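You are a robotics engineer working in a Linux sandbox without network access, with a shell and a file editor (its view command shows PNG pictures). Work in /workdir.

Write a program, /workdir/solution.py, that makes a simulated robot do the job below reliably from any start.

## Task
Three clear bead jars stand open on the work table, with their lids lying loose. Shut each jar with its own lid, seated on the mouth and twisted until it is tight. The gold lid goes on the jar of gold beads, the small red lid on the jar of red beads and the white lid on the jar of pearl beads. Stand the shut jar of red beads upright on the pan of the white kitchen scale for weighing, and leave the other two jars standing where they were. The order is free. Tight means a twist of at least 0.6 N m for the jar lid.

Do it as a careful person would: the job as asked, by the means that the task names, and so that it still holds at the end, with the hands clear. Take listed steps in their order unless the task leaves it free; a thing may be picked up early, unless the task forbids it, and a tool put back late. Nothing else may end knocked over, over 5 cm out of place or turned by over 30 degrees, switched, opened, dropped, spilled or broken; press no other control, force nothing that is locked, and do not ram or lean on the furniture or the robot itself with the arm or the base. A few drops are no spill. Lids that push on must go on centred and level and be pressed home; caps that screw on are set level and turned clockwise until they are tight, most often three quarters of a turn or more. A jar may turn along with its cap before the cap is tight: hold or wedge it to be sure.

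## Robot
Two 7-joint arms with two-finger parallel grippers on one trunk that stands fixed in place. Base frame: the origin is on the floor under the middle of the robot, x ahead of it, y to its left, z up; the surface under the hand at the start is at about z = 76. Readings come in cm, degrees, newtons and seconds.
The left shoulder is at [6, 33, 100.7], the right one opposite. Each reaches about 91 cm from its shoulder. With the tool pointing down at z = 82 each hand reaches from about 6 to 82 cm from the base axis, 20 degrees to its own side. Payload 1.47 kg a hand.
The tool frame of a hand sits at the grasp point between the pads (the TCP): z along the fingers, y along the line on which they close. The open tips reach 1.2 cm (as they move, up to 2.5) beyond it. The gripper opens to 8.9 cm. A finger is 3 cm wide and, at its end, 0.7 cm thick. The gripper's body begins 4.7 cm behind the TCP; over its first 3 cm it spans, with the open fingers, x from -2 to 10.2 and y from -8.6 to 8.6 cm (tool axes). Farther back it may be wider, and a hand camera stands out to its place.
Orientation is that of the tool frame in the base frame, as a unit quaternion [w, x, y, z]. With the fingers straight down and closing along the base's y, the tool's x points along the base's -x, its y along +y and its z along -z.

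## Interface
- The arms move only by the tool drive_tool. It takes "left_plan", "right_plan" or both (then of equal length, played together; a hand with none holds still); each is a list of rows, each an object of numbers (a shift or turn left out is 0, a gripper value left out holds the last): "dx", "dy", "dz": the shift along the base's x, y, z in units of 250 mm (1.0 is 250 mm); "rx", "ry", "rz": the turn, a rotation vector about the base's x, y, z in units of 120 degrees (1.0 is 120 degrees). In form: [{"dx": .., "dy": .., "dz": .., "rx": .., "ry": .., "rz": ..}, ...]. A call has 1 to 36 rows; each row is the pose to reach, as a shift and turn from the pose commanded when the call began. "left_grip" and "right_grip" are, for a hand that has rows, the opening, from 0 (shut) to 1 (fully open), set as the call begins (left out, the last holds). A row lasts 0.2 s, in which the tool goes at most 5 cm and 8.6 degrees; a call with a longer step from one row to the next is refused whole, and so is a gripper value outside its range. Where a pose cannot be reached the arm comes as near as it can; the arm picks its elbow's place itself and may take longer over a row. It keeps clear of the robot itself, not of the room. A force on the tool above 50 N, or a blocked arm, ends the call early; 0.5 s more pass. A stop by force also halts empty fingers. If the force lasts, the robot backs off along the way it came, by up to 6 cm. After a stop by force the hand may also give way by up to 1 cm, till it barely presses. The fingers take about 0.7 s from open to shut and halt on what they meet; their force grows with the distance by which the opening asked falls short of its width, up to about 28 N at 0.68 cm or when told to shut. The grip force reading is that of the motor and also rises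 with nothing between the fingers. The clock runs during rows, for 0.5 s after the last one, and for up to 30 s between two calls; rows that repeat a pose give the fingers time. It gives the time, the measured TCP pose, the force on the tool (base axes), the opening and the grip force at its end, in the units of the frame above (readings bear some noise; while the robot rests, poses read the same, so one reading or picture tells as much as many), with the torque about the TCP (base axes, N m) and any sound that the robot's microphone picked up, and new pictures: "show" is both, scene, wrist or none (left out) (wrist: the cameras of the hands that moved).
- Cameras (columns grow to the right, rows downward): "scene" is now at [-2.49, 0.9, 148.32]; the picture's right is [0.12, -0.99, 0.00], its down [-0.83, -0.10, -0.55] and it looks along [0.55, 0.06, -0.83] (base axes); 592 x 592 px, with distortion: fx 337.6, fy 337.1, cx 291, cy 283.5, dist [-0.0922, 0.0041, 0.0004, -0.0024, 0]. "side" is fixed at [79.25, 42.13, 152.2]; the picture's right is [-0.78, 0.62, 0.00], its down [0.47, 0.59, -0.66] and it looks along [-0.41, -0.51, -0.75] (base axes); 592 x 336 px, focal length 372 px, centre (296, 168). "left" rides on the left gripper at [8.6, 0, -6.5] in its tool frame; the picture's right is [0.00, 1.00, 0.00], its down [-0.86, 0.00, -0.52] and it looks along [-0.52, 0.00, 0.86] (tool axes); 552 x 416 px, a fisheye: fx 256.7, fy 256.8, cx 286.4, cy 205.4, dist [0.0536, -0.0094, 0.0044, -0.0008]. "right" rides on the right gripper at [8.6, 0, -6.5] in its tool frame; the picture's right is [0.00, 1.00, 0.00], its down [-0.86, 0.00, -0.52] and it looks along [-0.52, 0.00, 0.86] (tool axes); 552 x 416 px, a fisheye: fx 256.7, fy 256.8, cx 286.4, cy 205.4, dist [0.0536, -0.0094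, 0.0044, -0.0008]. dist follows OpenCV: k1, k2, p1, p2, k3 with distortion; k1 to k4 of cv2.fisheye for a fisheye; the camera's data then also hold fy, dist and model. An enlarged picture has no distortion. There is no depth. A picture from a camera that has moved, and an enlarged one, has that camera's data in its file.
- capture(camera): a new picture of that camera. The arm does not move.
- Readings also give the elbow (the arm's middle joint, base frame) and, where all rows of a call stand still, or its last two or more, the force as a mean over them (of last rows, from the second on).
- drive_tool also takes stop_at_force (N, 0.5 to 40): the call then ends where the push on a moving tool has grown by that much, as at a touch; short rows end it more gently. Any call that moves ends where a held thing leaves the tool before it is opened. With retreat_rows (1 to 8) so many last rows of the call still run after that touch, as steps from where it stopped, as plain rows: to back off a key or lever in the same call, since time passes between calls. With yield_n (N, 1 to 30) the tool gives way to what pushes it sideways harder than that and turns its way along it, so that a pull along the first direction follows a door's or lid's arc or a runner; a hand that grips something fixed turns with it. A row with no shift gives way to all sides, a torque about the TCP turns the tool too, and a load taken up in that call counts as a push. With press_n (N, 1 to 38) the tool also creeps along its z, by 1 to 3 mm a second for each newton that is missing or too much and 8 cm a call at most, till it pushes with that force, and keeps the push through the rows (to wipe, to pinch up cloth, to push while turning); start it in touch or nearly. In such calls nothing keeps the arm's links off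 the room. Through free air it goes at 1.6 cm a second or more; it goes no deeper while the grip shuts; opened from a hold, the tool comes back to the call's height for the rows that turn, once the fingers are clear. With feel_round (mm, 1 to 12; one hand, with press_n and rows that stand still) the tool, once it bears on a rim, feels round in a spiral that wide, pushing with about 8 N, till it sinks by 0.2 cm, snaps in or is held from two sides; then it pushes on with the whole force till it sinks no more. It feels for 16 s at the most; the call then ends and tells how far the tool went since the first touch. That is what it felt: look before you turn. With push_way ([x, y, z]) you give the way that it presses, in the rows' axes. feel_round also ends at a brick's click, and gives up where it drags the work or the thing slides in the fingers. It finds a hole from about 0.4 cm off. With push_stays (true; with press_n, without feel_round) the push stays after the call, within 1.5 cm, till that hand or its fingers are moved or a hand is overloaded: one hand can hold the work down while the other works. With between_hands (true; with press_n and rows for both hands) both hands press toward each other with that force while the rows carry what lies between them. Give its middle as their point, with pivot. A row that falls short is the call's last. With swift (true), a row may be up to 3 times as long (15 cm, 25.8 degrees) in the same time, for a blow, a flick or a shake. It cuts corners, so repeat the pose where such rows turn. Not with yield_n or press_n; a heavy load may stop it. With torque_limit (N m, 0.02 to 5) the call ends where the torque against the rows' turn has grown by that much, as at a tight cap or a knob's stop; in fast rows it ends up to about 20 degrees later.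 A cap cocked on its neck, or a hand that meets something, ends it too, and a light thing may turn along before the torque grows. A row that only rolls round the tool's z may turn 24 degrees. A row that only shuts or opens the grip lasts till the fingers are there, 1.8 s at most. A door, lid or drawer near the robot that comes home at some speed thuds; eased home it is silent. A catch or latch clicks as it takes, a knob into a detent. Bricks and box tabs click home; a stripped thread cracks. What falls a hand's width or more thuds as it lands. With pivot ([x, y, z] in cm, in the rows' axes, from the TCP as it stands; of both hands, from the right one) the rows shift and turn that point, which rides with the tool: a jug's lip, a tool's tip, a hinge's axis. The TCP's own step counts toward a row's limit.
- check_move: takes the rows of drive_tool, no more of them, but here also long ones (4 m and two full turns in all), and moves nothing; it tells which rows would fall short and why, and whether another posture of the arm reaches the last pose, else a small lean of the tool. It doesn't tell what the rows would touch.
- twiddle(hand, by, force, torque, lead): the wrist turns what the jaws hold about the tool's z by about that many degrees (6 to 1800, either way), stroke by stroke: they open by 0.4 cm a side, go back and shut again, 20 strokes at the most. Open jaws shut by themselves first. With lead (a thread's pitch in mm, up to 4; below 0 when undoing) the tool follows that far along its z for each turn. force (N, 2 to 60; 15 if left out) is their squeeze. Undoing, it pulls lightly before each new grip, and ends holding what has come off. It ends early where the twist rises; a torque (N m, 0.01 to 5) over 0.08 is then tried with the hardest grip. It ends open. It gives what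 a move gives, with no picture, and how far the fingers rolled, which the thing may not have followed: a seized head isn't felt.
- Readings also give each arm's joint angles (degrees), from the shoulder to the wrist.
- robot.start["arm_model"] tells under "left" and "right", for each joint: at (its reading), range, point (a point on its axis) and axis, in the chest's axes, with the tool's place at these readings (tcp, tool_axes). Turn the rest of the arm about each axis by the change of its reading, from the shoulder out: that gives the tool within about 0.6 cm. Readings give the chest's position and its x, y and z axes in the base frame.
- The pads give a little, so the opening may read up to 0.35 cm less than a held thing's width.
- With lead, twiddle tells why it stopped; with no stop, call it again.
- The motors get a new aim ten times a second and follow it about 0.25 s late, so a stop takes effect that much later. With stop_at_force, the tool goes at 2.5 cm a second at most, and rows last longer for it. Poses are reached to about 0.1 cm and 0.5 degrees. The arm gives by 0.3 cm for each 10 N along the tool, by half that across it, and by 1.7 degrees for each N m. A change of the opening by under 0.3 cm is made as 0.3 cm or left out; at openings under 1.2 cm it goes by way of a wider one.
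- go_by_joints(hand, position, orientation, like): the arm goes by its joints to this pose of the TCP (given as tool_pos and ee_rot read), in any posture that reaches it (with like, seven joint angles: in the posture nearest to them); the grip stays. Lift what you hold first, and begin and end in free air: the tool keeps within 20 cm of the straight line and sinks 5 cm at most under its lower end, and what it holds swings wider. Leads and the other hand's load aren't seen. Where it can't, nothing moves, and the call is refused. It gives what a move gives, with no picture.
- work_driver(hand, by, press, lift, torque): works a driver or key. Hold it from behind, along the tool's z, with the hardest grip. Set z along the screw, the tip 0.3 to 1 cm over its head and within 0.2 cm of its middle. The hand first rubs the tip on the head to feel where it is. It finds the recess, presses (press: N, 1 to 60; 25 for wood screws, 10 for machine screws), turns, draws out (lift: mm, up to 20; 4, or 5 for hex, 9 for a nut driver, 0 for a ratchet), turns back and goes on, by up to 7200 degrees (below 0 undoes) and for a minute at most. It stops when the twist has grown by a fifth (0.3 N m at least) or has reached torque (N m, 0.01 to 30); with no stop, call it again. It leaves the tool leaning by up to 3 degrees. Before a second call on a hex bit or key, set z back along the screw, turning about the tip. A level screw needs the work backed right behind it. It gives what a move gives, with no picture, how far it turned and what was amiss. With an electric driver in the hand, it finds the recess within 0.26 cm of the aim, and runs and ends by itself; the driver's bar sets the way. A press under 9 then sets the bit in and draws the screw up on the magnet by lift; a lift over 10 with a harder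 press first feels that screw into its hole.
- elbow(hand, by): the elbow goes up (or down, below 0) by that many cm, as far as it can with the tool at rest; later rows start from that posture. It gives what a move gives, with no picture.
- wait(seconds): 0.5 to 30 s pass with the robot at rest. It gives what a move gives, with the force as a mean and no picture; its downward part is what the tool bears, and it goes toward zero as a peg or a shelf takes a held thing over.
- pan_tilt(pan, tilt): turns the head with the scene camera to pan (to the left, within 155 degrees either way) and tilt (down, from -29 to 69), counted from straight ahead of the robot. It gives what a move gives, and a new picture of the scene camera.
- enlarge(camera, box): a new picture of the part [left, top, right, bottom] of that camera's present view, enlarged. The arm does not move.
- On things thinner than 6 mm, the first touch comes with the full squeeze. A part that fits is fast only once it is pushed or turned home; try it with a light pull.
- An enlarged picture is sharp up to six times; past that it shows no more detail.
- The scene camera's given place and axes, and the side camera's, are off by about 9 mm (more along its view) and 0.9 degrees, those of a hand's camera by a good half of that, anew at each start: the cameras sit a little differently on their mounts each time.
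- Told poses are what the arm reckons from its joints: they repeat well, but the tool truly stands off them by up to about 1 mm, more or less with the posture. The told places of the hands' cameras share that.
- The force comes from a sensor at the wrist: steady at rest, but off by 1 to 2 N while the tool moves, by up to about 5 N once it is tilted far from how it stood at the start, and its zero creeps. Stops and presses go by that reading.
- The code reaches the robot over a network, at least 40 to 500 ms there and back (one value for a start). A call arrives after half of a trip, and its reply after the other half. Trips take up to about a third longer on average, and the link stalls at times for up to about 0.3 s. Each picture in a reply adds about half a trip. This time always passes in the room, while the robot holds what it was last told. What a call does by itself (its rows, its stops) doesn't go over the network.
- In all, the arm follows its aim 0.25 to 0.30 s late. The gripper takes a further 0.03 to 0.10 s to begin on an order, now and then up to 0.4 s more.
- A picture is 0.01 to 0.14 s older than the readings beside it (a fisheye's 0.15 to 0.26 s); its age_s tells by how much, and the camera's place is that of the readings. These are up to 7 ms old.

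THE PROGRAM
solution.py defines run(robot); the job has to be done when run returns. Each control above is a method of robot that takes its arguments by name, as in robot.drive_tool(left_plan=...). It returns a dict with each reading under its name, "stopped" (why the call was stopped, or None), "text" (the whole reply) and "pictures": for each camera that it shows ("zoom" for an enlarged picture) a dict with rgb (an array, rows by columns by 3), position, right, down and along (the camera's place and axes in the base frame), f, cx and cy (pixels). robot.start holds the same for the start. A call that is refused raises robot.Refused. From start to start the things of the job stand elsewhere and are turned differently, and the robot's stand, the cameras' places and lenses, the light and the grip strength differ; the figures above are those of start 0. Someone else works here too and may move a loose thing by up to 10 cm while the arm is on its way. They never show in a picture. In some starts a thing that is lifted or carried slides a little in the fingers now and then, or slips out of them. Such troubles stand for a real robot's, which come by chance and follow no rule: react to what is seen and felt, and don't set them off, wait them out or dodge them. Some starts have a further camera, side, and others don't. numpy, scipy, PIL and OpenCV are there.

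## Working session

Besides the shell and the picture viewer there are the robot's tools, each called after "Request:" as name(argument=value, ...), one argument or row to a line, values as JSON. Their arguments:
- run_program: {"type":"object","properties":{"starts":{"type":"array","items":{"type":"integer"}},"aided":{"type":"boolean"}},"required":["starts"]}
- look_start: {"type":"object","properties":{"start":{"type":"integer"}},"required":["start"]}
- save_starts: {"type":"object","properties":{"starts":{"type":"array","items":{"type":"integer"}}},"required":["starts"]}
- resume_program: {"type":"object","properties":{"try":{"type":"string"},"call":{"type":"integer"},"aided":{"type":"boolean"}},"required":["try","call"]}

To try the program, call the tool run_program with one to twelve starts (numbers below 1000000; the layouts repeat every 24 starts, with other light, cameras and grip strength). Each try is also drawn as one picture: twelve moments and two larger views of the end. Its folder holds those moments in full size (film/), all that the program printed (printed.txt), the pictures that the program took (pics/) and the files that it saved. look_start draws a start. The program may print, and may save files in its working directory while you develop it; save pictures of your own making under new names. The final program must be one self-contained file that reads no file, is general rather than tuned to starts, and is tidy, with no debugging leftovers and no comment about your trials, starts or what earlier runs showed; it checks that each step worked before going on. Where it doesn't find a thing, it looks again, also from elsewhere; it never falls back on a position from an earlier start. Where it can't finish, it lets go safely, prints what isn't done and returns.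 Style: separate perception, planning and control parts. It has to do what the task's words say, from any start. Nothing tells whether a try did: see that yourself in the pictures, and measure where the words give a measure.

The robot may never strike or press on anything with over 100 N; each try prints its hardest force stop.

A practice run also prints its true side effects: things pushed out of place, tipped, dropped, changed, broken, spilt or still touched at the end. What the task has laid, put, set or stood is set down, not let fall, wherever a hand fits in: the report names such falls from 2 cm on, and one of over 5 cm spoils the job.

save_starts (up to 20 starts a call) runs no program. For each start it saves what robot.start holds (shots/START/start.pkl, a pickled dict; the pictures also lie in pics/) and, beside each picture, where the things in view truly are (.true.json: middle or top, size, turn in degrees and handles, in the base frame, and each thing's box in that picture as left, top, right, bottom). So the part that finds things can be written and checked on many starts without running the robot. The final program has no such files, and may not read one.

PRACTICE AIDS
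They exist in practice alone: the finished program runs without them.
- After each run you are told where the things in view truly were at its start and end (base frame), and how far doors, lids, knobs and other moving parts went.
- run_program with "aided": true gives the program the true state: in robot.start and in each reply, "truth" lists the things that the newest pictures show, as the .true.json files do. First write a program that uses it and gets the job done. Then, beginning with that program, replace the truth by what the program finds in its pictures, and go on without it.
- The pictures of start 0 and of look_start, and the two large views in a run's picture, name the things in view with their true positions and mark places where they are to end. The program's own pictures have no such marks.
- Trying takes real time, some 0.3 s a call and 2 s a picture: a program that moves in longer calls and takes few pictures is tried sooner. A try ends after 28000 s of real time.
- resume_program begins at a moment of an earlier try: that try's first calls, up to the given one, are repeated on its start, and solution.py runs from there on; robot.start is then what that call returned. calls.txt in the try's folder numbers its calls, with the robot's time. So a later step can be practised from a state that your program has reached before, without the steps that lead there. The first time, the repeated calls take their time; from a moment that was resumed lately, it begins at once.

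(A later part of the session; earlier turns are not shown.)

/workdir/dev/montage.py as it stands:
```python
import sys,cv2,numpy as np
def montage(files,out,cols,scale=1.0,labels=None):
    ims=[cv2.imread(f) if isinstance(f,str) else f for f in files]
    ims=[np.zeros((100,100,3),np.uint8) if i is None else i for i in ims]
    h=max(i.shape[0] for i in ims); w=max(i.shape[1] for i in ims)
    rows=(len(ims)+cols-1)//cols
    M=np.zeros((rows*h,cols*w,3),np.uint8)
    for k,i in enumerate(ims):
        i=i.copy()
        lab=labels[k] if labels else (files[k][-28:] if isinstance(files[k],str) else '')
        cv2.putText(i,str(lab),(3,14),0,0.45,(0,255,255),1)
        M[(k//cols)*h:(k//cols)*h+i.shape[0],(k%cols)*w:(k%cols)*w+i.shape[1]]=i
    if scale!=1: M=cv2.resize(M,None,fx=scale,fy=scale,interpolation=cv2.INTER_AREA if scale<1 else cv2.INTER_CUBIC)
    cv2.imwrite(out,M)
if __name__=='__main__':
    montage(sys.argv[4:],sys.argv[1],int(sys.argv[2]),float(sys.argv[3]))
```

View /tmp/m1.png

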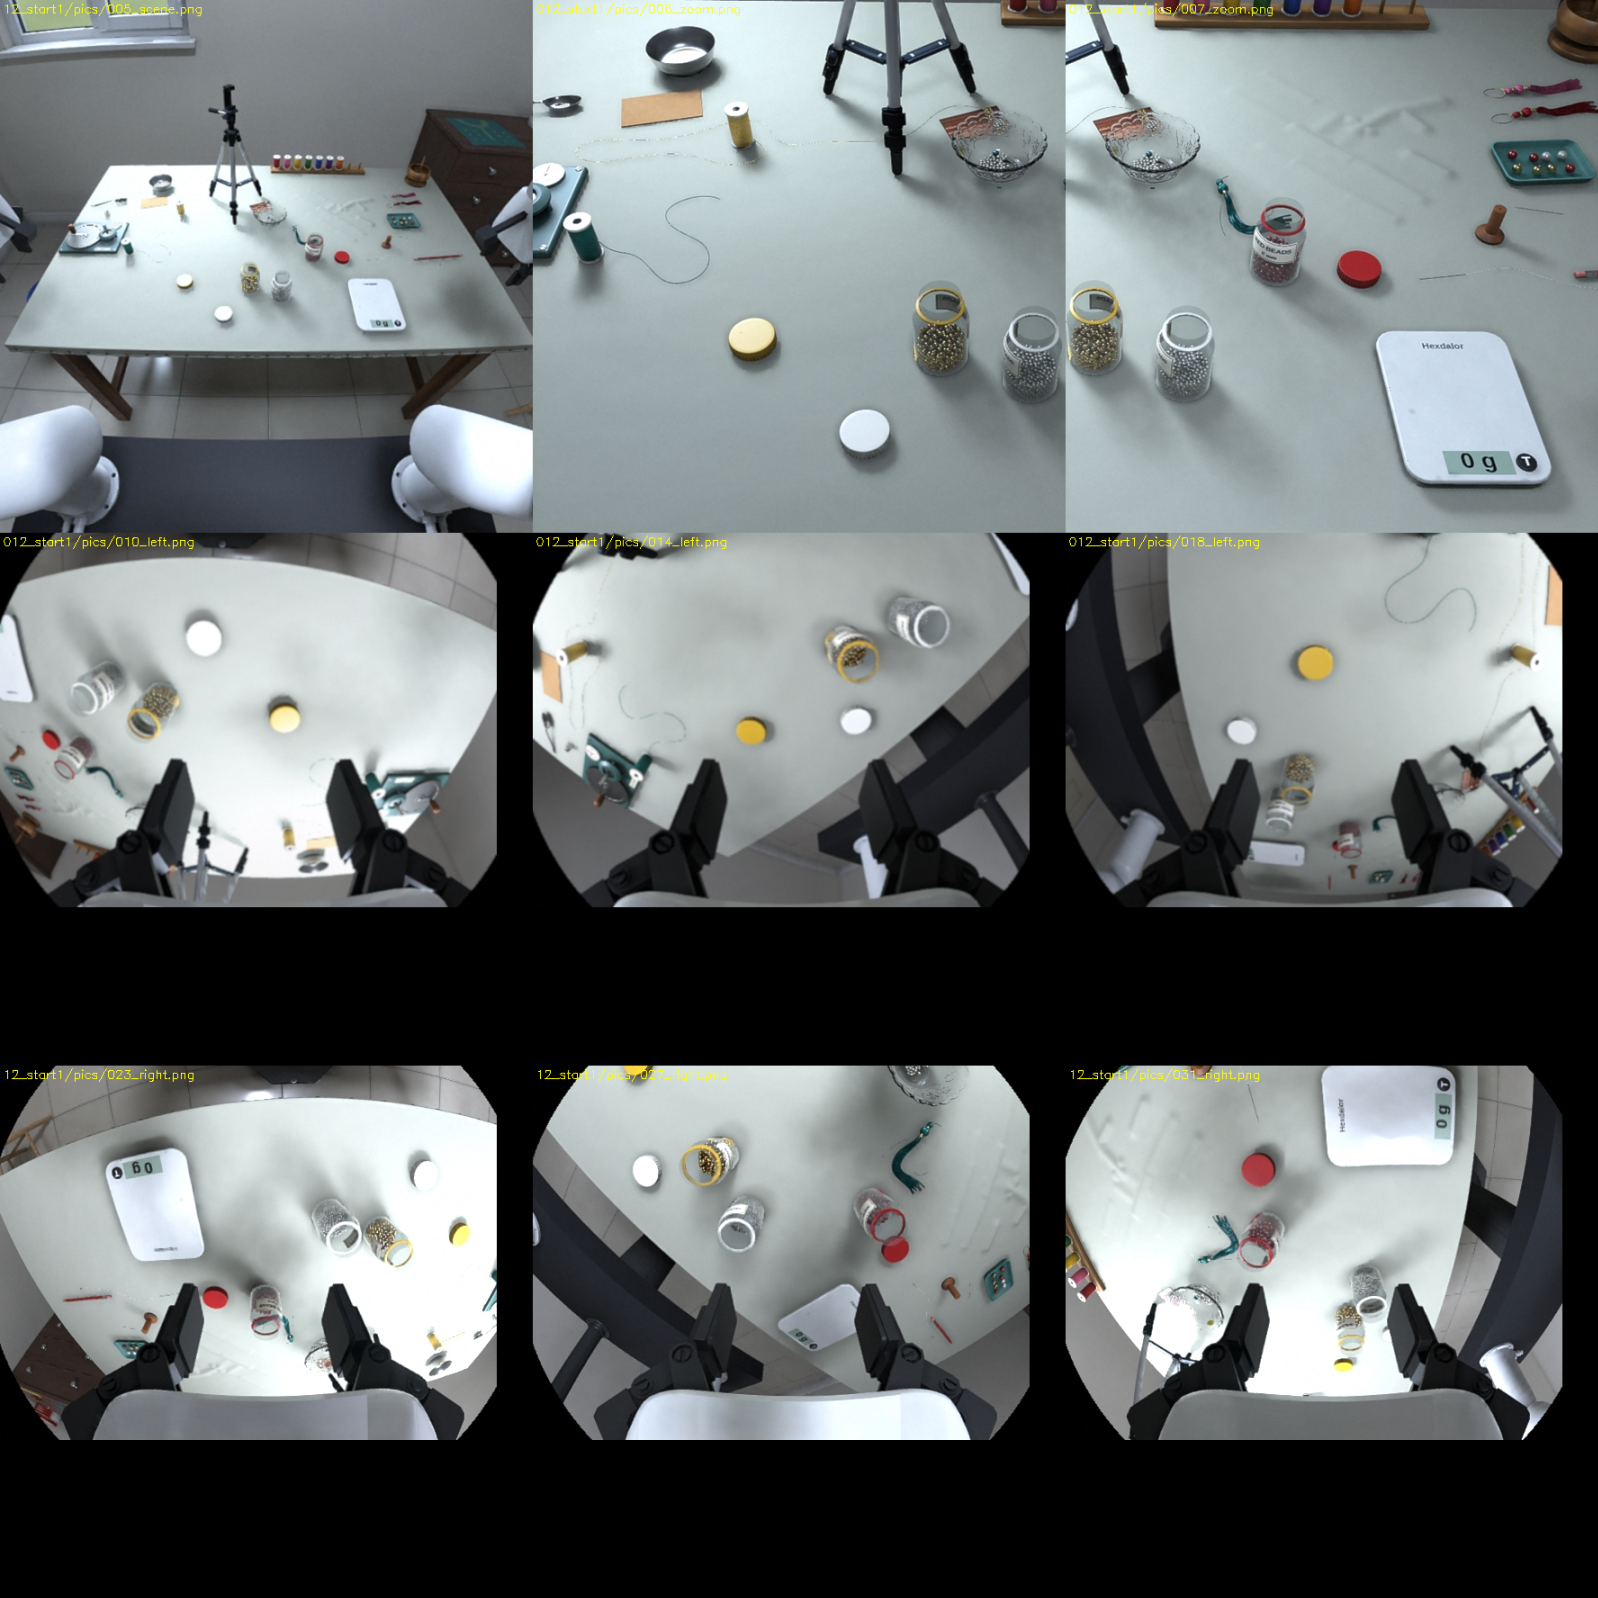

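Request:
run_program(
  starts=[4,5,7,8,9,10,11,13,16,19,20,22],
  aided=true,
)

```text
start 4: the program ran to its end; ended at 47 s after 26 calls; force stops 0; side effects: none; picture: runs/013_start4/film.png
truly, at the start (base frame, cm): gold bead jar middle [43.6, 13.5, 80.4], turned -145.0 degrees; red bead jar middle [47.4, 0.3, 80.4], turned -166.0 degrees; pearl bead jar middle [65.7, 11.3, 80.4], turned -39.0 degrees; kitchen scale pan top [55.8, -22.0, 77.8], turned -90.0 degrees; jar lid middle [51.0, 19.0, 76.6], turned -90.0 degrees; kitchen scale tare button middle [47.3, -26.2, 77.9], slid to -0.0 (shut 0.0, open 0.2); jar lid middle [62.0, 31.0, 76.6], turned -90.0 degrees; kitchen scale middle [54.0, -22.0, 76.9], turned -90.0 degrees
truly, at the end (base frame, cm): gold bead jar middle [43.6, 13.5, 80.4], turned -145.0 degrees; red bead jar middle [47.4, 0.3, 80.4], turned -166.0 degrees; pearl bead jar middle [65.7, 11.3, 80.4], turned -39.0 degrees; kitchen scale pan top [55.8, -22.0, 77.8], turned -90.0 degrees; kitchen scale tare button middle [47.3, -26.2, 77.9], slid to -0.0 (shut 0.0, open 0.2); jar lid middle [62.0, 31.0, 76.6], turned -90.0 degrees; kitchen scale middle [54.0, -22.0, 76.9], turned -90.0 degrees; jar lid middle [51.0, 19.0, 76.6], turned -90.0 degrees
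truly, parts that move: kitchen scale tare button slides from 0 (shut) to 2 (open) mm: -0 at the start, -0 to -0 on the way, -0 at the end; upper front lock turns from 0 (shut) to 80 (open) degrees: -0 at the start, -0 to -0 on the way, -0 at the end; lower front lock turns from 0 (shut) to 80 (open) degrees: -0 at the start, -0 to -0 on the way, -0 at the end; front leg section slides from 0 (shut) to 150 (open) mm: -0 at the start, -0 to -0 on the way, -0 at the end; front tripod leg turns from -1 (shut) to 16 (open) degrees: -0 at the start, -0 to -0 on the way, -0 at the end; front leg foot section slides from 0 (shut) to 150 (open) mm: -0 at the start, -0 to -0 on the way, -0 at the end; front leg brace turns from -2 (shut) to 60 (open) degrees: 0 at the start, 0 to 0 on the way, 0 at the end
47.3

start 5: the program ran to its end; ended at 51 s after 26 calls; force stops 0; side effects: none; picture: runs/013_start5/film.png
truly, at the start (base frame, cm): gold bead jar middle [64.7, 15.6, 80.4], turned -130.0 degrees; red bead jar middle [55.6, -4.3, 80.4], turned 93.0 degrees; pearl bead jar middle [65.0, 0.6, 80.4], turned -15.0 degrees; kitchen scale pan top [60.8, -22.0, 77.8], turned -90.0 degrees; kitchen scale tare button middle [52.3, -26.2, 77.9], slid to -0.0 (shut 0.0, open 0.2); kitchen scale middle [59.0, -22.0, 76.9], turned -90.0 degrees; jar lid middle [56.0, 19.0, 76.6], turned -90.0 degrees
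truly, at the end (base frame, cm): gold bead jar middle [64.7, 15.6, 80.4], turned -130.0 degrees; red bead jar middle [55.6, -4.3, 80.4], turned 93.0 degrees; pearl bead jar middle [65.0, 0.6, 80.4], turned -15.0 degrees; kitchen scale pan top [60.8, -22.0, 77.8], turned -90.0 degrees; kitchen scale tare button middle [52.3, -26.2, 77.9], slid to -0.0 (shut 0.0, open 0.2); kitchen scale middle [59.0, -22.0, 76.9], turned -90.0 degrees; jar lid middle [67.0, 31.0, 76.6], turned -90.0 degrees; jar lid middle [56.0, 19.0, 76.6], turned -90.0 degrees
truly, parts that move: kitchen scale tare button slides from 0 (shut) to 2 (open) mm: -0 at the start, -0 to -0 on the way, -0 at the end; upper front lock turns from 0 (shut) to 80 (open) degrees: -0 at the start, -0 to -0 on the way, -0 at the end; lower front lock turns from 0 (shut) to 80 (open) degrees: -0 at the start, -0 to -0 on the way, -0 at the end; front leg section slides from 0 (shut) to 150 (open) mm: -0 at the start, -0 to -0 on the way, -0 at the end; front leg foot section slides from 0 (shut) to 150 (open) mm: -0 at the start, -0 to -0 on the way, -0 at the end; front tripod leg turns from -1 (shut) to 16 (open) degrees: -0 at the start, -0 to -0 on the way, -0 at the end; front leg brace turns from -2 (shut) to 60 (open) degrees: 0 at the start, 0 to 0 on the way, 0 at the end
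50.5

start 7: the program ran to its end; ended at 54 s after 26 calls; force stops 0; side effects: none; picture: runs/013_start7/film.png
truly, at the start (base frame, cm): gold bead jar middle [74.3, 25.0, 80.4], turned -81.0 degrees; red bead jar middle [46.3, -2.9, 80.4], turned -62.0 degrees; pearl bead jar middle [66.8, -0.4, 80.4], turned 8.0 degrees; kitchen scale pan top [55.8, -27.0, 77.8], turned -90.0 degrees; kitchen scale tare button middle [47.3, -31.2, 77.9], slid to -0.0 (shut 0.0, open 0.2); kitchen scale middle [54.0, -27.0, 76.9], turned -90.0 degrees; jar lid middle [51.0, 14.0, 76.6], turned -90.0 degrees
truly, at the end (base frame, cm): gold bead jar middle [74.3, 25.0, 80.4], turned -81.0 degrees; red bead jar middle [46.3, -2.9, 80.4], turned -62.0 degrees; pearl bead jar middle [66.8, -0.4, 80.4], turned 8.0 degrees; kitchen scale pan top [55.8, -27.0, 77.8], turned -90.0 degrees; kitchen scale tare button middle [47.3, -31.2, 77.9], slid to -0.0 (shut 0.0, open 0.2); kitchen scale middle [54.0, -27.0, 76.9], turned -90.0 degrees; jar lid middle [62.0, 26.0, 76.6], turned -90.0 degrees; beading thread middle [71.1, -42.5, 76.0]
truly, parts that move: kitchen scale tare button slides from 0 (shut) to 2 (open) mm: -0 at the start, -0 to -0 on the way, -0 at the end; upper front lock turns from 0 (shut) to 80 (open) degrees: -0 at the start, -0 to -0 on the way, -0 at the end; lower front lock turns from 0 (shut) to 80 (open) degrees: -0 at the start, -0 to -0 on the way, -0 at the end; front leg section slides from 0 (shut) to 150 (open) mm: -0 at the start, -0 to -0 on the way, -0 at the end; front tripod leg turns from -1 (shut) to 16 (open) degrees: -0 at the start, -0 to -0 on the way, -0 at the end; front leg foot section slides from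 0 (shut) to 150 (open) mm: -0 at the start, -0 to -0 on the way, -0 at the end; front leg brace turns from -2 (shut) to 60 (open) degrees: 0 at the start, 0 to 0 on the way, 0 at the end
53.5

start 8: the program ran to its end; ended at 45 s after 26 calls; force stops 0; side effects: none; picture: runs/013_start8/film.png
truly, at the start (base frame, cm): gold bead jar middle [79.6, 17.9, 80.4], turned 149.0 degrees; red bead jar middle [60.2, -1.4, 80.4], turned 101.0 degrees; pearl bead jar middle [48.5, -1.0, 80.4], turned 83.0 degrees; kitchen scale pan top [50.8, -22.0, 77.8], turned -90.0 degrees; jar lid middle [46.0, 19.0, 76.6], turned -90.0 degrees; jar lid middle [57.0, 31.0, 76.6], turned -90.0 degrees; kitchen scale tare button middle [42.3, -26.2, 77.9], slid to -0.0 (shut 0.0, open 0.2); kitchen scale middle [49.0, -22.0, 76.9], turned -90.0 degrees; jar lid middle [67.0, -16.0, 76.6], turned -90.0 degrees
truly, at the end (base frame, cm): gold bead jar middle [79.6, 17.9, 80.4], turned 149.0 degrees; red bead jar middle [60.2, -1.4, 80.4], turned 101.0 degrees; pearl bead jar middle [48.5, -1.0, 80.4], turned 83.0 degrees; kitchen scale pan top [50.8, -22.0, 77.8], turned -90.0 degrees; kitchen scale tare button middle [42.3, -26.2, 77.9], slid to -0.0 (shut 0.0, open 0.2); jar lid middle [57.0, 31.0, 76.6], turned -90.0 degrees; kitchen scale middle [49.0, -22.0, 76.9], turned -90.0 degrees; jar lid middle [46.0, 19.0, 76.6], turned -90.0 degrees; teal floss reel middle [69.0, 50.5, 78.6], turned -90.0 degrees; pencil middle [67.5, -48.0, 76.4], turned -84.0 degrees; beading thread middle [66.1, -37.5, 76.0]; teal floss middle [71.1, 42.0, 76.1]
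truly, parts that move: kitchen scale tare button slides from 0 (shut) to 2 (open) mm: -0 at the start, -0 to -0 on the way, -0 at the end; upper front lock turns from 0 (shut) to 80 (open) degrees: -0 at the start, -0 to -0 on the way, -0 at the end; front tripod leg turns from -1 (shut) to 16 (open) degrees: -0 at the start, -0 to -0 on the way, -0 at the end; front leg section slides from 0 (shut) to 150 (open) mm: -0 at the start, -0 to -0 on the way, -0 at the end; front leg foot section slides from 0 (shut) to 150 (open) mm: -0 at the start, -0 to -0 on the way, -0 at the end; lower front lock turns from 0 (shut) to 80 (open) degrees: -0 at the start, -0 to -0 on the way, -0 at the end; front leg brace turns from -2 (shut) to 60 (open) degrees: 0 at the start, 0 to 0 on the way, 0 at the end; tilt lock knob turns from 0 (shut) to 120 (open) degrees: 0 at the start, 0 to 0 on the way, 0 at the end
44.9

start 9: the program ran to its end; ended at 49 s after 26 calls; force stops 0; side effects: none; picture: runs/013_start9/film.png
truly, at the start (base frame, cm): gold bead jar middle [50.6, 19.1, 80.4], turned -33.0 degrees; red bead jar middle [76.5, -17.4, 80.4], turned 71.0 degrees; pearl bead jar middle [68.4, -5.0, 80.4], turned -128.0 degrees; kitchen scale pan top [60.8, -32.0, 77.8], turned -90.0 degrees; jar lid middle [56.0, 9.0, 76.6], turned -90.0 degrees; kitchen scale tare button middle [52.3, -36.2, 77.9], slid to -0.0 (shut 0.0, open 0.2); jar lid middle [67.0, 21.0, 76.6], turned -90.0 degrees; kitchen scale middle [59.0, -32.0, 76.9], turned -90.0 degrees
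truly, at the end (base frame, cm): gold bead jar middle [50.6, 19.1, 80.4], turned -33.0 degrees; red bead jar middle [76.5, -17.4, 80.4], turned 71.0 degrees; pearl bead jar middle [68.4, -5.0, 80.4], turned -128.0 degrees; kitchen scale pan top [60.8, -32.0, 77.8], turned -90.0 degrees; kitchen scale tare button middle [52.3, -36.2, 77.9], slid to -0.0 (shut 0.0, open 0.2); kitchen scale middle [59.0, -32.0, 76.9], turned -90.0 degrees
truly, parts that move: kitchen scale tare button slides from 0 (shut) to 2 (open) mm: -0 at the start, -0 to -0 on the way, -0 at the end; upper front lock turns from 0 (shut) to 80 (open) degrees: -0 at the start, -0 to -0 on the way, -0 at the end; lower front lock turns from 0 (shut) to 80 (open) degrees: -0 at the start, -0 to -0 on the way, -0 at the end; front leg section slides from 0 (shut) to 150 (open) mm: -0 at the start, -0 to -0 on the way, -0 at the end; front leg foot section slides from 0 (shut) to 150 (open) mm: -0 at the start, -0 to -0 on the way, -0 at the end; front tripod leg turns from -1 (shut) to 16 (open) degrees: -0 at the start, -0 to -0 on the way, -0 at the end; winder spindle turns from 0 (shut) to 360 (open) degrees: 0 at the start, 0 to 0 on the way, 0 at the end
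49.1

start 10: the program ran to its end; ended at 45 s after 26 calls; force stops 0; side effects: none; picture: runs/013_start10/film.png
truly, at the start (base frame, cm): gold bead jar middle [59.4, 23.7, 80.4], turned -41.0 degrees; red bead jar middle [77.8, 5.1, 80.4], turned 174.0 degrees; pearl bead jar middle [66.4, 7.5, 80.4], turned -146.0 degrees; kitchen scale pan top [60.8, -27.0, 77.8], turned -90.0 degrees; kitchen scale tare button middle [52.3, -31.2, 77.9], slid to -0.0 (shut 0.0, open 0.2); kitchen scale middle [59.0, -27.0, 76.9], turned -90.0 degrees; jar lid middle [56.0, 14.0, 76.6], turned -90.0 degrees; jar lid middle [77.0, -21.0, 76.6], turned -90.0 degrees; jar lid middle [67.0, 26.0, 76.6], turned -90.0 degrees
truly, at the end (base frame, cm): gold bead jar middle [59.4, 23.7, 80.4], turned -41.0 degrees; red bead jar middle [77.8, 5.1, 80.4], turned 174.0 degrees; pearl bead jar middle [66.4, 7.5, 80.4], turned -146.0 degrees; kitchen scale pan top [60.8, -27.0, 77.8], turned -90.0 degrees; kitchen scale tare button middle [52.3, -31.2, 77.9], slid to -0.0 (shut 0.0, open 0.2); kitchen scale middle [59.0, -27.0, 76.9], turned -90.0 degrees
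truly, parts that move: kitchen scale tare button slides from 0 (shut) to 2 (open) mm: -0 at the start, -0 to -0 on the way, -0 at the end; upper front lock turns from 0 (shut) to 80 (open) degrees: -0 at the start, -0 to -0 on the way, -0 at the end; lower front lock turns from 0 (shut) to 80 (open) degrees: -0 at the start, -0 to -0 on the way, -0 at the end; front leg section slides from 0 (shut) to 150 (open) mm: -0 at the start, -0 to -0 on the way, -0 at the end; front leg foot section slides from 0 (shut) to 150 (open) mm: -0 at the start, -0 to -0 on the way, -0 at the end; front tripod leg turns from -1 (shut) to 16 (open) degrees: -0 at the start, -0 to -0 on the way, -0 at the end
45.1

start 11: the program ran to its end; ended at 61 s after 26 calls; force stops 0; side effects: none; picture: runs/013_start11/film.png
truly, at the start (base frame, cm): gold bead jar middle [57.9, 25.0, 80.4], turned -62.0 degrees; red bead jar middle [80.9, -9.6, 80.4], turned -143.0 degrees; pearl bead jar middle [66.6, -9.5, 80.4], turned -23.0 degrees; kitchen scale pan top [65.8, -32.0, 77.8], turned -90.0 degrees; kitchen scale tare button middle [57.3, -36.2, 77.9], slid to -0.0 (shut 0.0, open 0.2)
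truly, at the end (base frame, cm): gold bead jar middle [57.9, 25.0, 80.4], turned -62.0 degrees; red bead jar middle [80.9, -9.6, 80.4], turned -143.0 degrees; pearl bead jar middle [66.6, -9.5, 80.4], turned -23.0 degrees; kitchen scale pan top [65.8, -32.0, 77.8], turned -90.0 degrees; kitchen scale tare button middle [57.3, -36.2, 77.9], slid to -0.0 (shut 0.0, open 0.2); kitchen scale middle [64.0, -32.0, 76.9], turned -90.0 degrees
truly, parts that move: kitchen scale tare button slides from 0 (shut) to 2 (open) mm: -0 at the start, -0 to -0 on the way, -0 at the end; upper front lock turns from 0 (shut) to 80 (open) degrees: -0 at the start, -0 to -0 on the way, -0 at the end; lower front lock turns from 0 (shut) to 80 (open) degrees: -0 at the start, -0 to -0 on the way, -0 at the end; front leg section slides from 0 (shut) to 150 (open) mm: -0 at the start, -0 to -0 on the way, -0 at the end; front leg foot section slides from 0 (shut) to 150 (open) mm: -0 at the start, -0 to -0 on the way, -0 at the end; front tripod leg turns from -1 (shut) to 16 (open) degrees: -0 at the start, -0 to -0 on the way, -0 at the end
60.3

start 13: the program ran to its end; ended at 41 s after 26 calls; force stops 0; side effects: none; picture: runs/013_start13/film.png
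truly, at the start (base frame, cm): gold bead jar middle [49.4, 15.9, 80.4], turned -60.0 degrees; red bead jar middle [81.7, -11.4, 80.5], turned 21.0 degrees; pearl bead jar middle [63.9, 8.3, 80.4], turned -153.0 degrees; kitchen scale pan top [55.8, -17.0, 77.8], turned -90.0 degrees; kitchen scale tare button middle [47.3, -21.2, 77.9], slid to -0.0 (shut 0.0, open 0.2); kitchen scale middle [54.0, -17.0, 76.9], turned -90.0 degrees; jar lid middle [51.0, 24.0, 76.6], turned -90.0 degrees
truly, at the end (base frame, cm): gold bead jar middle [49.4, 15.9, 80.4], turned -60.0 degrees; red bead jar middle [81.7, -11.4, 80.5], turned 21.0 degrees; pearl bead jar middle [63.9, 8.3, 80.4], turned -153.0 degrees; kitchen scale pan top [55.8, -17.0, 77.8], turned -90.0 degrees; jar lid middle [62.0, 36.0, 76.6], turned -90.0 degrees; kitchen scale tare button middle [47.3, -21.2, 77.9], slid to -0.0 (shut 0.0, open 0.2); jar lid middle [51.0, 24.0, 76.6], turned -90.0 degrees; kitchen scale middle [54.0, -17.0, 76.9], turned -90.0 degrees
truly, parts that move: kitchen scale tare button slides from 0 (shut) to 2 (open) mm: -0 at the start, -0 to -0 on the way, -0 at the end; upper front lock turns from 0 (shut) to 80 (open) degrees: -0 at the start, -0 to -0 on the way, -0 at the end; front leg section slides from 0 (shut) to 150 (open) mm: -0 at the start, -0 to -0 on the way, -0 at the end; front tripod leg turns from -1 (shut) to 16 (open) degrees: -0 at the start, -0 to -0 on the way, -0 at the end; lower front lock turns from 0 (shut) to 80 (open) degrees: -0 at the start, -0 to -0 on the way, -0 at the end; front leg foot section slides from 0 (shut) to 150 (open) mm: -0 at the start, -0 to -0 on the way, -0 at the end
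41.1

start 16: the program ran to its end; ended at 51 s after 26 calls; force stops 0; side effects: none; picture: runs/013_start16/film.png
truly, at the start (base frame, cm): gold bead jar middle [81.2, 15.6, 80.4], turned 7.0 degrees; red bead jar middle [53.7, -14.2, 80.4], turned 106.0 degrees; pearl bead jar middle [74.9, -3.7, 80.4], turned -16.0 degrees; kitchen scale pan top [65.8, -32.0, 77.8], turned -90.0 degrees; kitchen scale tare button middle [57.3, -36.2, 77.9], slid to -0.0 (shut 0.0, open 0.2); kitchen scale middle [64.0, -32.0, 76.9], turned -90.0 degrees; jar lid middle [61.0, 9.0, 76.6], turned -90.0 degrees
truly, at the end (base frame, cm): gold bead jar middle [81.2, 15.6, 80.4], turned 7.0 degrees; red bead jar middle [53.7, -14.2, 80.4], turned 106.0 degrees; pearl bead jar middle [74.9, -3.7, 80.4], turned -16.0 degrees; kitchen scale pan top [65.8, -32.0, 77.8], turned -90.0 degrees; kitchen scale tare button middle [57.3, -36.2, 77.9], slid to -0.0 (shut 0.0, open 0.2); kitchen scale middle [64.0, -32.0, 76.9], turned -90.0 degrees
truly, parts that move: kitchen scale tare button slides from 0 (shut) to 2 (open) mm: -0 at the start, -0 to -0 on the way, -0 at the end; upper front lock turns from 0 (shut) to 80 (open) degrees: -0 at the start, -0 to -0 on the way, -0 at the end; lower front lock turns from 0 (shut) to 80 (open) degrees: -0 at the start, -0 to -0 on the way, -0 at the end; front leg section slides from 0 (shut) to 150 (open) mm: -0 at the start, -0 to -0 on the way, -0 at the end; front leg foot section slides from 0 (shut) to 150 (open) mm: -0 at the start, -0 to -0 on the way, -0 at the end; front tripod leg turns from -1 (shut) to 16 (open) degrees: -0 at the start, -0 to -0 on the way, -0 at the end
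50.9

start 19: the program ran to its end; ended at 47 s after 26 calls; force stops 0; side effects: none; picture: runs/013_start19/film.png
truly, at the start (base frame, cm): gold bead jar middle [72.2, -10.5, 80.4], turned -2.0 degrees; red bead jar middle [43.3, -18.5, 80.4], turned 10.0 degrees; pearl bead jar middle [53.6, -17.2, 80.4], turned 156.0 degrees; kitchen scale pan top [55.8, -37.0, 77.8], turned -90.0 degrees; jar lid middle [51.0, 4.0, 76.6], turned -90.0 degrees; jar lid middle [62.0, 16.0, 76.6], turned -90.0 degrees; kitchen scale tare button middle [47.3, -41.2, 77.9], slid to -0.0 (shut 0.0, open 0.2); kitchen scale middle [54.0, -37.0, 76.9], turned -90.0 degrees
truly, at the end (base frame, cm): gold bead jar middle [72.2, -10.5, 80.4], turned -2.0 degrees; red bead jar middle [43.3, -18.5, 80.4], turned 10.0 degrees; pearl bead jar middle [53.6, -17.2, 80.4], turned 156.0 degrees; kitchen scale pan top [55.8, -37.0, 77.8], turned -90.0 degrees; kitchen scale tare button middle [47.3, -41.2, 77.9], slid to -0.0 (shut 0.0, open 0.2); kitchen scale middle [54.0, -37.0, 76.9], turned -90.0 degrees
truly, parts that move: kitchen scale tare button slides from 0 (shut) to 2 (open) mm: -0 at the start, -0 to -0 on the way, -0 at the end; upper front lock turns from 0 (shut) to 80 (open) degrees: -0 at the start, -0 to -0 on the way, -0 at the end; front leg section slides from 0 (shut) to 150 (open) mm: -0 at the start, -0 to -0 on the way, -0 at the end; front tripod leg turns from -1 (shut) to 16 (open) degrees: -0 at the start, -0 to -0 on the way, -0 at the end; front leg foot section slides from 0 (shut) to 150 (open) mm: -0 at the start, -0 to -0 on the way, -0 at the end; lower front lock turns from 0 (shut) to 80 (open) degrees: -0 at the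 start, -0 to -0 on the way, -0 at the end; front leg brace turns from -2 (shut) to 60 (open) degrees: 0 at the start, 0 to 0 on the way, 0 at the end; winder spindle turns from 0 (shut) to 360 (open) degrees: 0 at the start, 0 to 0 on the way, 0 at the end
47.0

start 20: the program ran to its end; ended at 44 s after 26 calls; force stops 0; side effects: none; picture: runs/013_start20/film.png
truly, at the start (base frame, cm): gold bead jar middle [39.4, 2.8, 80.4], turned -19.0 degrees; red bead jar middle [67.5, 3.6, 80.4], turned 140.0 degrees; pearl bead jar middle [51.5, 6.7, 80.4], turned -25.0 degrees; kitchen scale pan top [50.8, -27.0, 77.8], turned -90.0 degrees; kitchen scale tare button middle [42.3, -31.2, 77.9], slid to -0.0 (shut 0.0, open 0.2); kitchen scale middle [49.0, -27.0, 76.9], turned -90.0 degrees; jar lid middle [46.0, 14.0, 76.6], turned -90.0 degrees; jar lid middle [67.0, -21.0, 76.6], turned -90.0 degrees; jar lid middle [57.0, 26.0, 76.6], turned -90.0 degrees; needle stand middle [73.0, -37.0, 78.1], turned -90.0 degrees
truly, at the end (base frame, cm): gold bead jar middle [39.4, 2.8, 80.4], turned -19.0 degrees; red bead jar middle [67.5, 3.6, 80.4], turned 140.0 degrees; pearl bead jar middle [51.5, 6.7, 80.4], turned -25.0 degrees; kitchen scale pan top [50.8, -27.0, 77.8], turned -90.0 degrees; kitchen scale tare button middle [42.3, -31.2, 77.9], slid to -0.0 (shut 0.0, open 0.2); kitchen scale middle [49.0, -27.0, 76.9], turned -90.0 degrees; jar lid middle [57.0, 26.0, 76.6], turned -90.0 degrees; beading thread middle [66.1, -42.5, 76.0]; teal floss reel middle [69.0, 45.5, 78.6], turned -90.0 degrees; pencil middle [67.5, -53.0, 76.4], turned -84.0 degrees; jar lid middle [46.0, 14.0, 76.6], turned -90.0 degrees; threaded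 needle middle [66.5, -30.0, 76.0], turned -82.0 degrees
truly, parts that move: kitchen scale tare button slides from 0 (shut) to 2 (open) mm: -0 at the start, -0 to -0 on the way, -0 at the end; upper front lock turns from 0 (shut) to 80 (open) degrees: -0 at the start, -0 to -0 on the way, -0 at the end; lower front lock turns from 0 (shut) to 80 (open) degrees: -0 at the start, -0 to -0 on the way, -0 at the end; front leg section slides from 0 (shut) to 150 (open) mm: -0 at the start, -0 to -0 on the way, -0 at the end; front leg foot section slides from 0 (shut) to 150 (open) mm: -0 at the start, -0 to -0 on the way, -0 at the end; front tripod leg turns from -1 (shut) to 16 (open) degrees: -0 at the start, -0 to -0 on the way, -0 at the end; front leg brace turns from -2 (shut) to 60 (open) degrees: 0 at the start, 0 to 0 on the way, 0 at the end
44.0

start 22: the program ran to its end; ended at 44 s after 26 calls; force stops 0; side effects: none; picture: runs/013_start22/film.png
truly, at the start (base frame, cm): gold bead jar middle [56.5, 22.4, 80.4], turned -83.0 degrees; red bead jar middle [34.4, 0.0, 80.4], turned -46.0 degrees; pearl bead jar middle [44.7, 4.0, 80.4], turned -117.0 degrees; kitchen scale pan top [45.8, -17.0, 77.8], turned -90.0 degrees; kitchen scale middle [44.0, -17.0, 76.9], turned -90.0 degrees; kitchen scale tare button middle [37.3, -21.2, 77.9], slid to -0.0 (shut 0.0, open 0.2); jar lid middle [62.0, -11.0, 76.6], turned -90.0 degrees; tassel floss middle [70.0, 0.0, 76.3]; jar lid middle [41.0, 24.0, 76.6], turned -90.0 degrees; needle stand middle [68.0, -27.0, 78.1], turned -90.0 degrees; beading thread middle [61.1, -32.5, 76.0]; teal tassel middle [75.1, 2.8, 76.6], turned 11.0 degrees; jar lid middle [52.0, 36.0,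 76.6], turned -90.0 degrees
truly, at the end (base frame, cm): gold bead jar middle [56.5, 22.4, 80.4], turned -83.0 degrees; red bead jar middle [34.4, 0.0, 80.4], turned -46.0 degrees; pearl bead jar middle [44.7, 4.0, 80.4], turned -117.0 degrees; kitchen scale pan top [45.8, -17.0, 77.8], turned -90.0 degrees; jar lid middle [52.0, 36.0, 76.6], turned -90.0 degrees; jar lid middle [41.0, 24.0, 76.6], turned -90.0 degrees; kitchen scale tare button middle [37.3, -21.2, 77.9], slid to -0.0 (shut 0.0, open 0.2); pencil middle [62.5, -43.0, 76.4], turned -84.0 degrees; teal floss reel middle [64.0, 55.5, 78.6], turned -90.0 degrees; beading thread middle [61.1, -32.5, 76.0]; teal floss middle [66.1, 47.0, 76.1]; kitchen scale middle [44.0, -17.0, 76.9], turned -90.0 degrees
truly, parts that move: kitchen scale tare button slides from 0 (shut) to 2 (open) mm: -0 at the start, -0 to -0 on the way, -0 at the end; upper front lock turns from 0 (shut) to 80 (open) degrees: -0 at the start, -0 to -0 on the way, -0 at the end; front tripod leg turns from -1 (shut) to 16 (open) degrees: -0 at the start, -0 to -0 on the way, -0 at the end; front leg section slides from 0 (shut) to 150 (open) mm: -0 at the start, -0 to -0 on the way, -0 at the end; front leg foot section slides from 0 (shut) to 150 (open) mm: -0 at the start, -0 to -0 on the way, -0 at the end; lower front lock turns from 0 (shut) to 80 (open) degrees: -0 at the start, -0 to -0 on the way, -0 at the end; front leg brace turns from -2 (shut) to 60 (open) degrees: 0 at the start, 0 to 0 on the way, 0 at the end; tilt lock knob turns from 0 (shut) to 120 (open) degrees: 0 at the start, 0 to 0 on the way, 0 at the end
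44.0
```

```bash
cd /workdir; ls runs/006_start2/pics runs/007_start2/pics runs/008_start2/pics runs/009_start2/pics runs/010_start2/pics runs/00[345]_start0/pics 2>/dev/null| grep -v json | tr '\n' ' '
```

```text
runs/003_start0/pics: 000_left.png 000_right.png 000_scene.png 000_side.png 001_left.png 002_zoom.png 003_left.png 004_zoom.png 007_right.png 008_zoom.png 012_side.png 013_right.png 014_scene.png 015_zoom.png 016_zoom.png  runs/004_start0/pics: 000_left.png 000_right.png 000_scene.png 000_side.png 030_left.png 032_left.png 034_left.png 037_right.png 038_right.png 039_right.png 041_left.png 041_scene.png 071_left.png 072_zoom.png 073_right.png 076_zoom.png 077_zoom.png 078_right.png  runs/005_start0/pics: 000_left.png 000_right.png 000_scene.png 000_side.png 002_scene.png 006_zoom.png 010_zoom.png 012_zoom.png 015_zoom.png 019_zoom.png  runs/006_start2/pics: 000_left.png 000_right.png 000_scene.png 000_side.png 011_right.png 012_right.png 013_right.png 015_left.png 026_left.png 027_left.png 030_right.png 033_right.png 039_right.png 046_right.png 052_right.png 059_right.png 065_right.png 071_right.png  runs/007_start2/pics: 028_left.png 034_right.png 036_right.png 044_right.png  runs/008_start2/pics: 029_left.png 031_right.png 032_zoom.png 263_right.png  runs/009_start2/pics: 029_left.png 190_right.png  runs/010_start2/pics: 035_right.png 038_right.png 046_right.png 054_right.png 061_right.png 069_right.png 076_right.png 105_right.png 
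```

```bash
cd /workdir; python3 dev/montage.py /tmp/m1.png 3 1.0 runs/006_start2/pics/011_right.png runs/006_start2/pics/013_right.png runs/006_start2/pics/015_left.png runs/006_start2/pics/027_left.png runs/008_start2/pics/031_right.png runs/008_start2/pics/032_zoom.png runs/010_start2/pics/105_right.png runs/003_start0/pics/002_zoom.png runs/003_start0/pics/008_zoom.png
```

```text
(no output)
```

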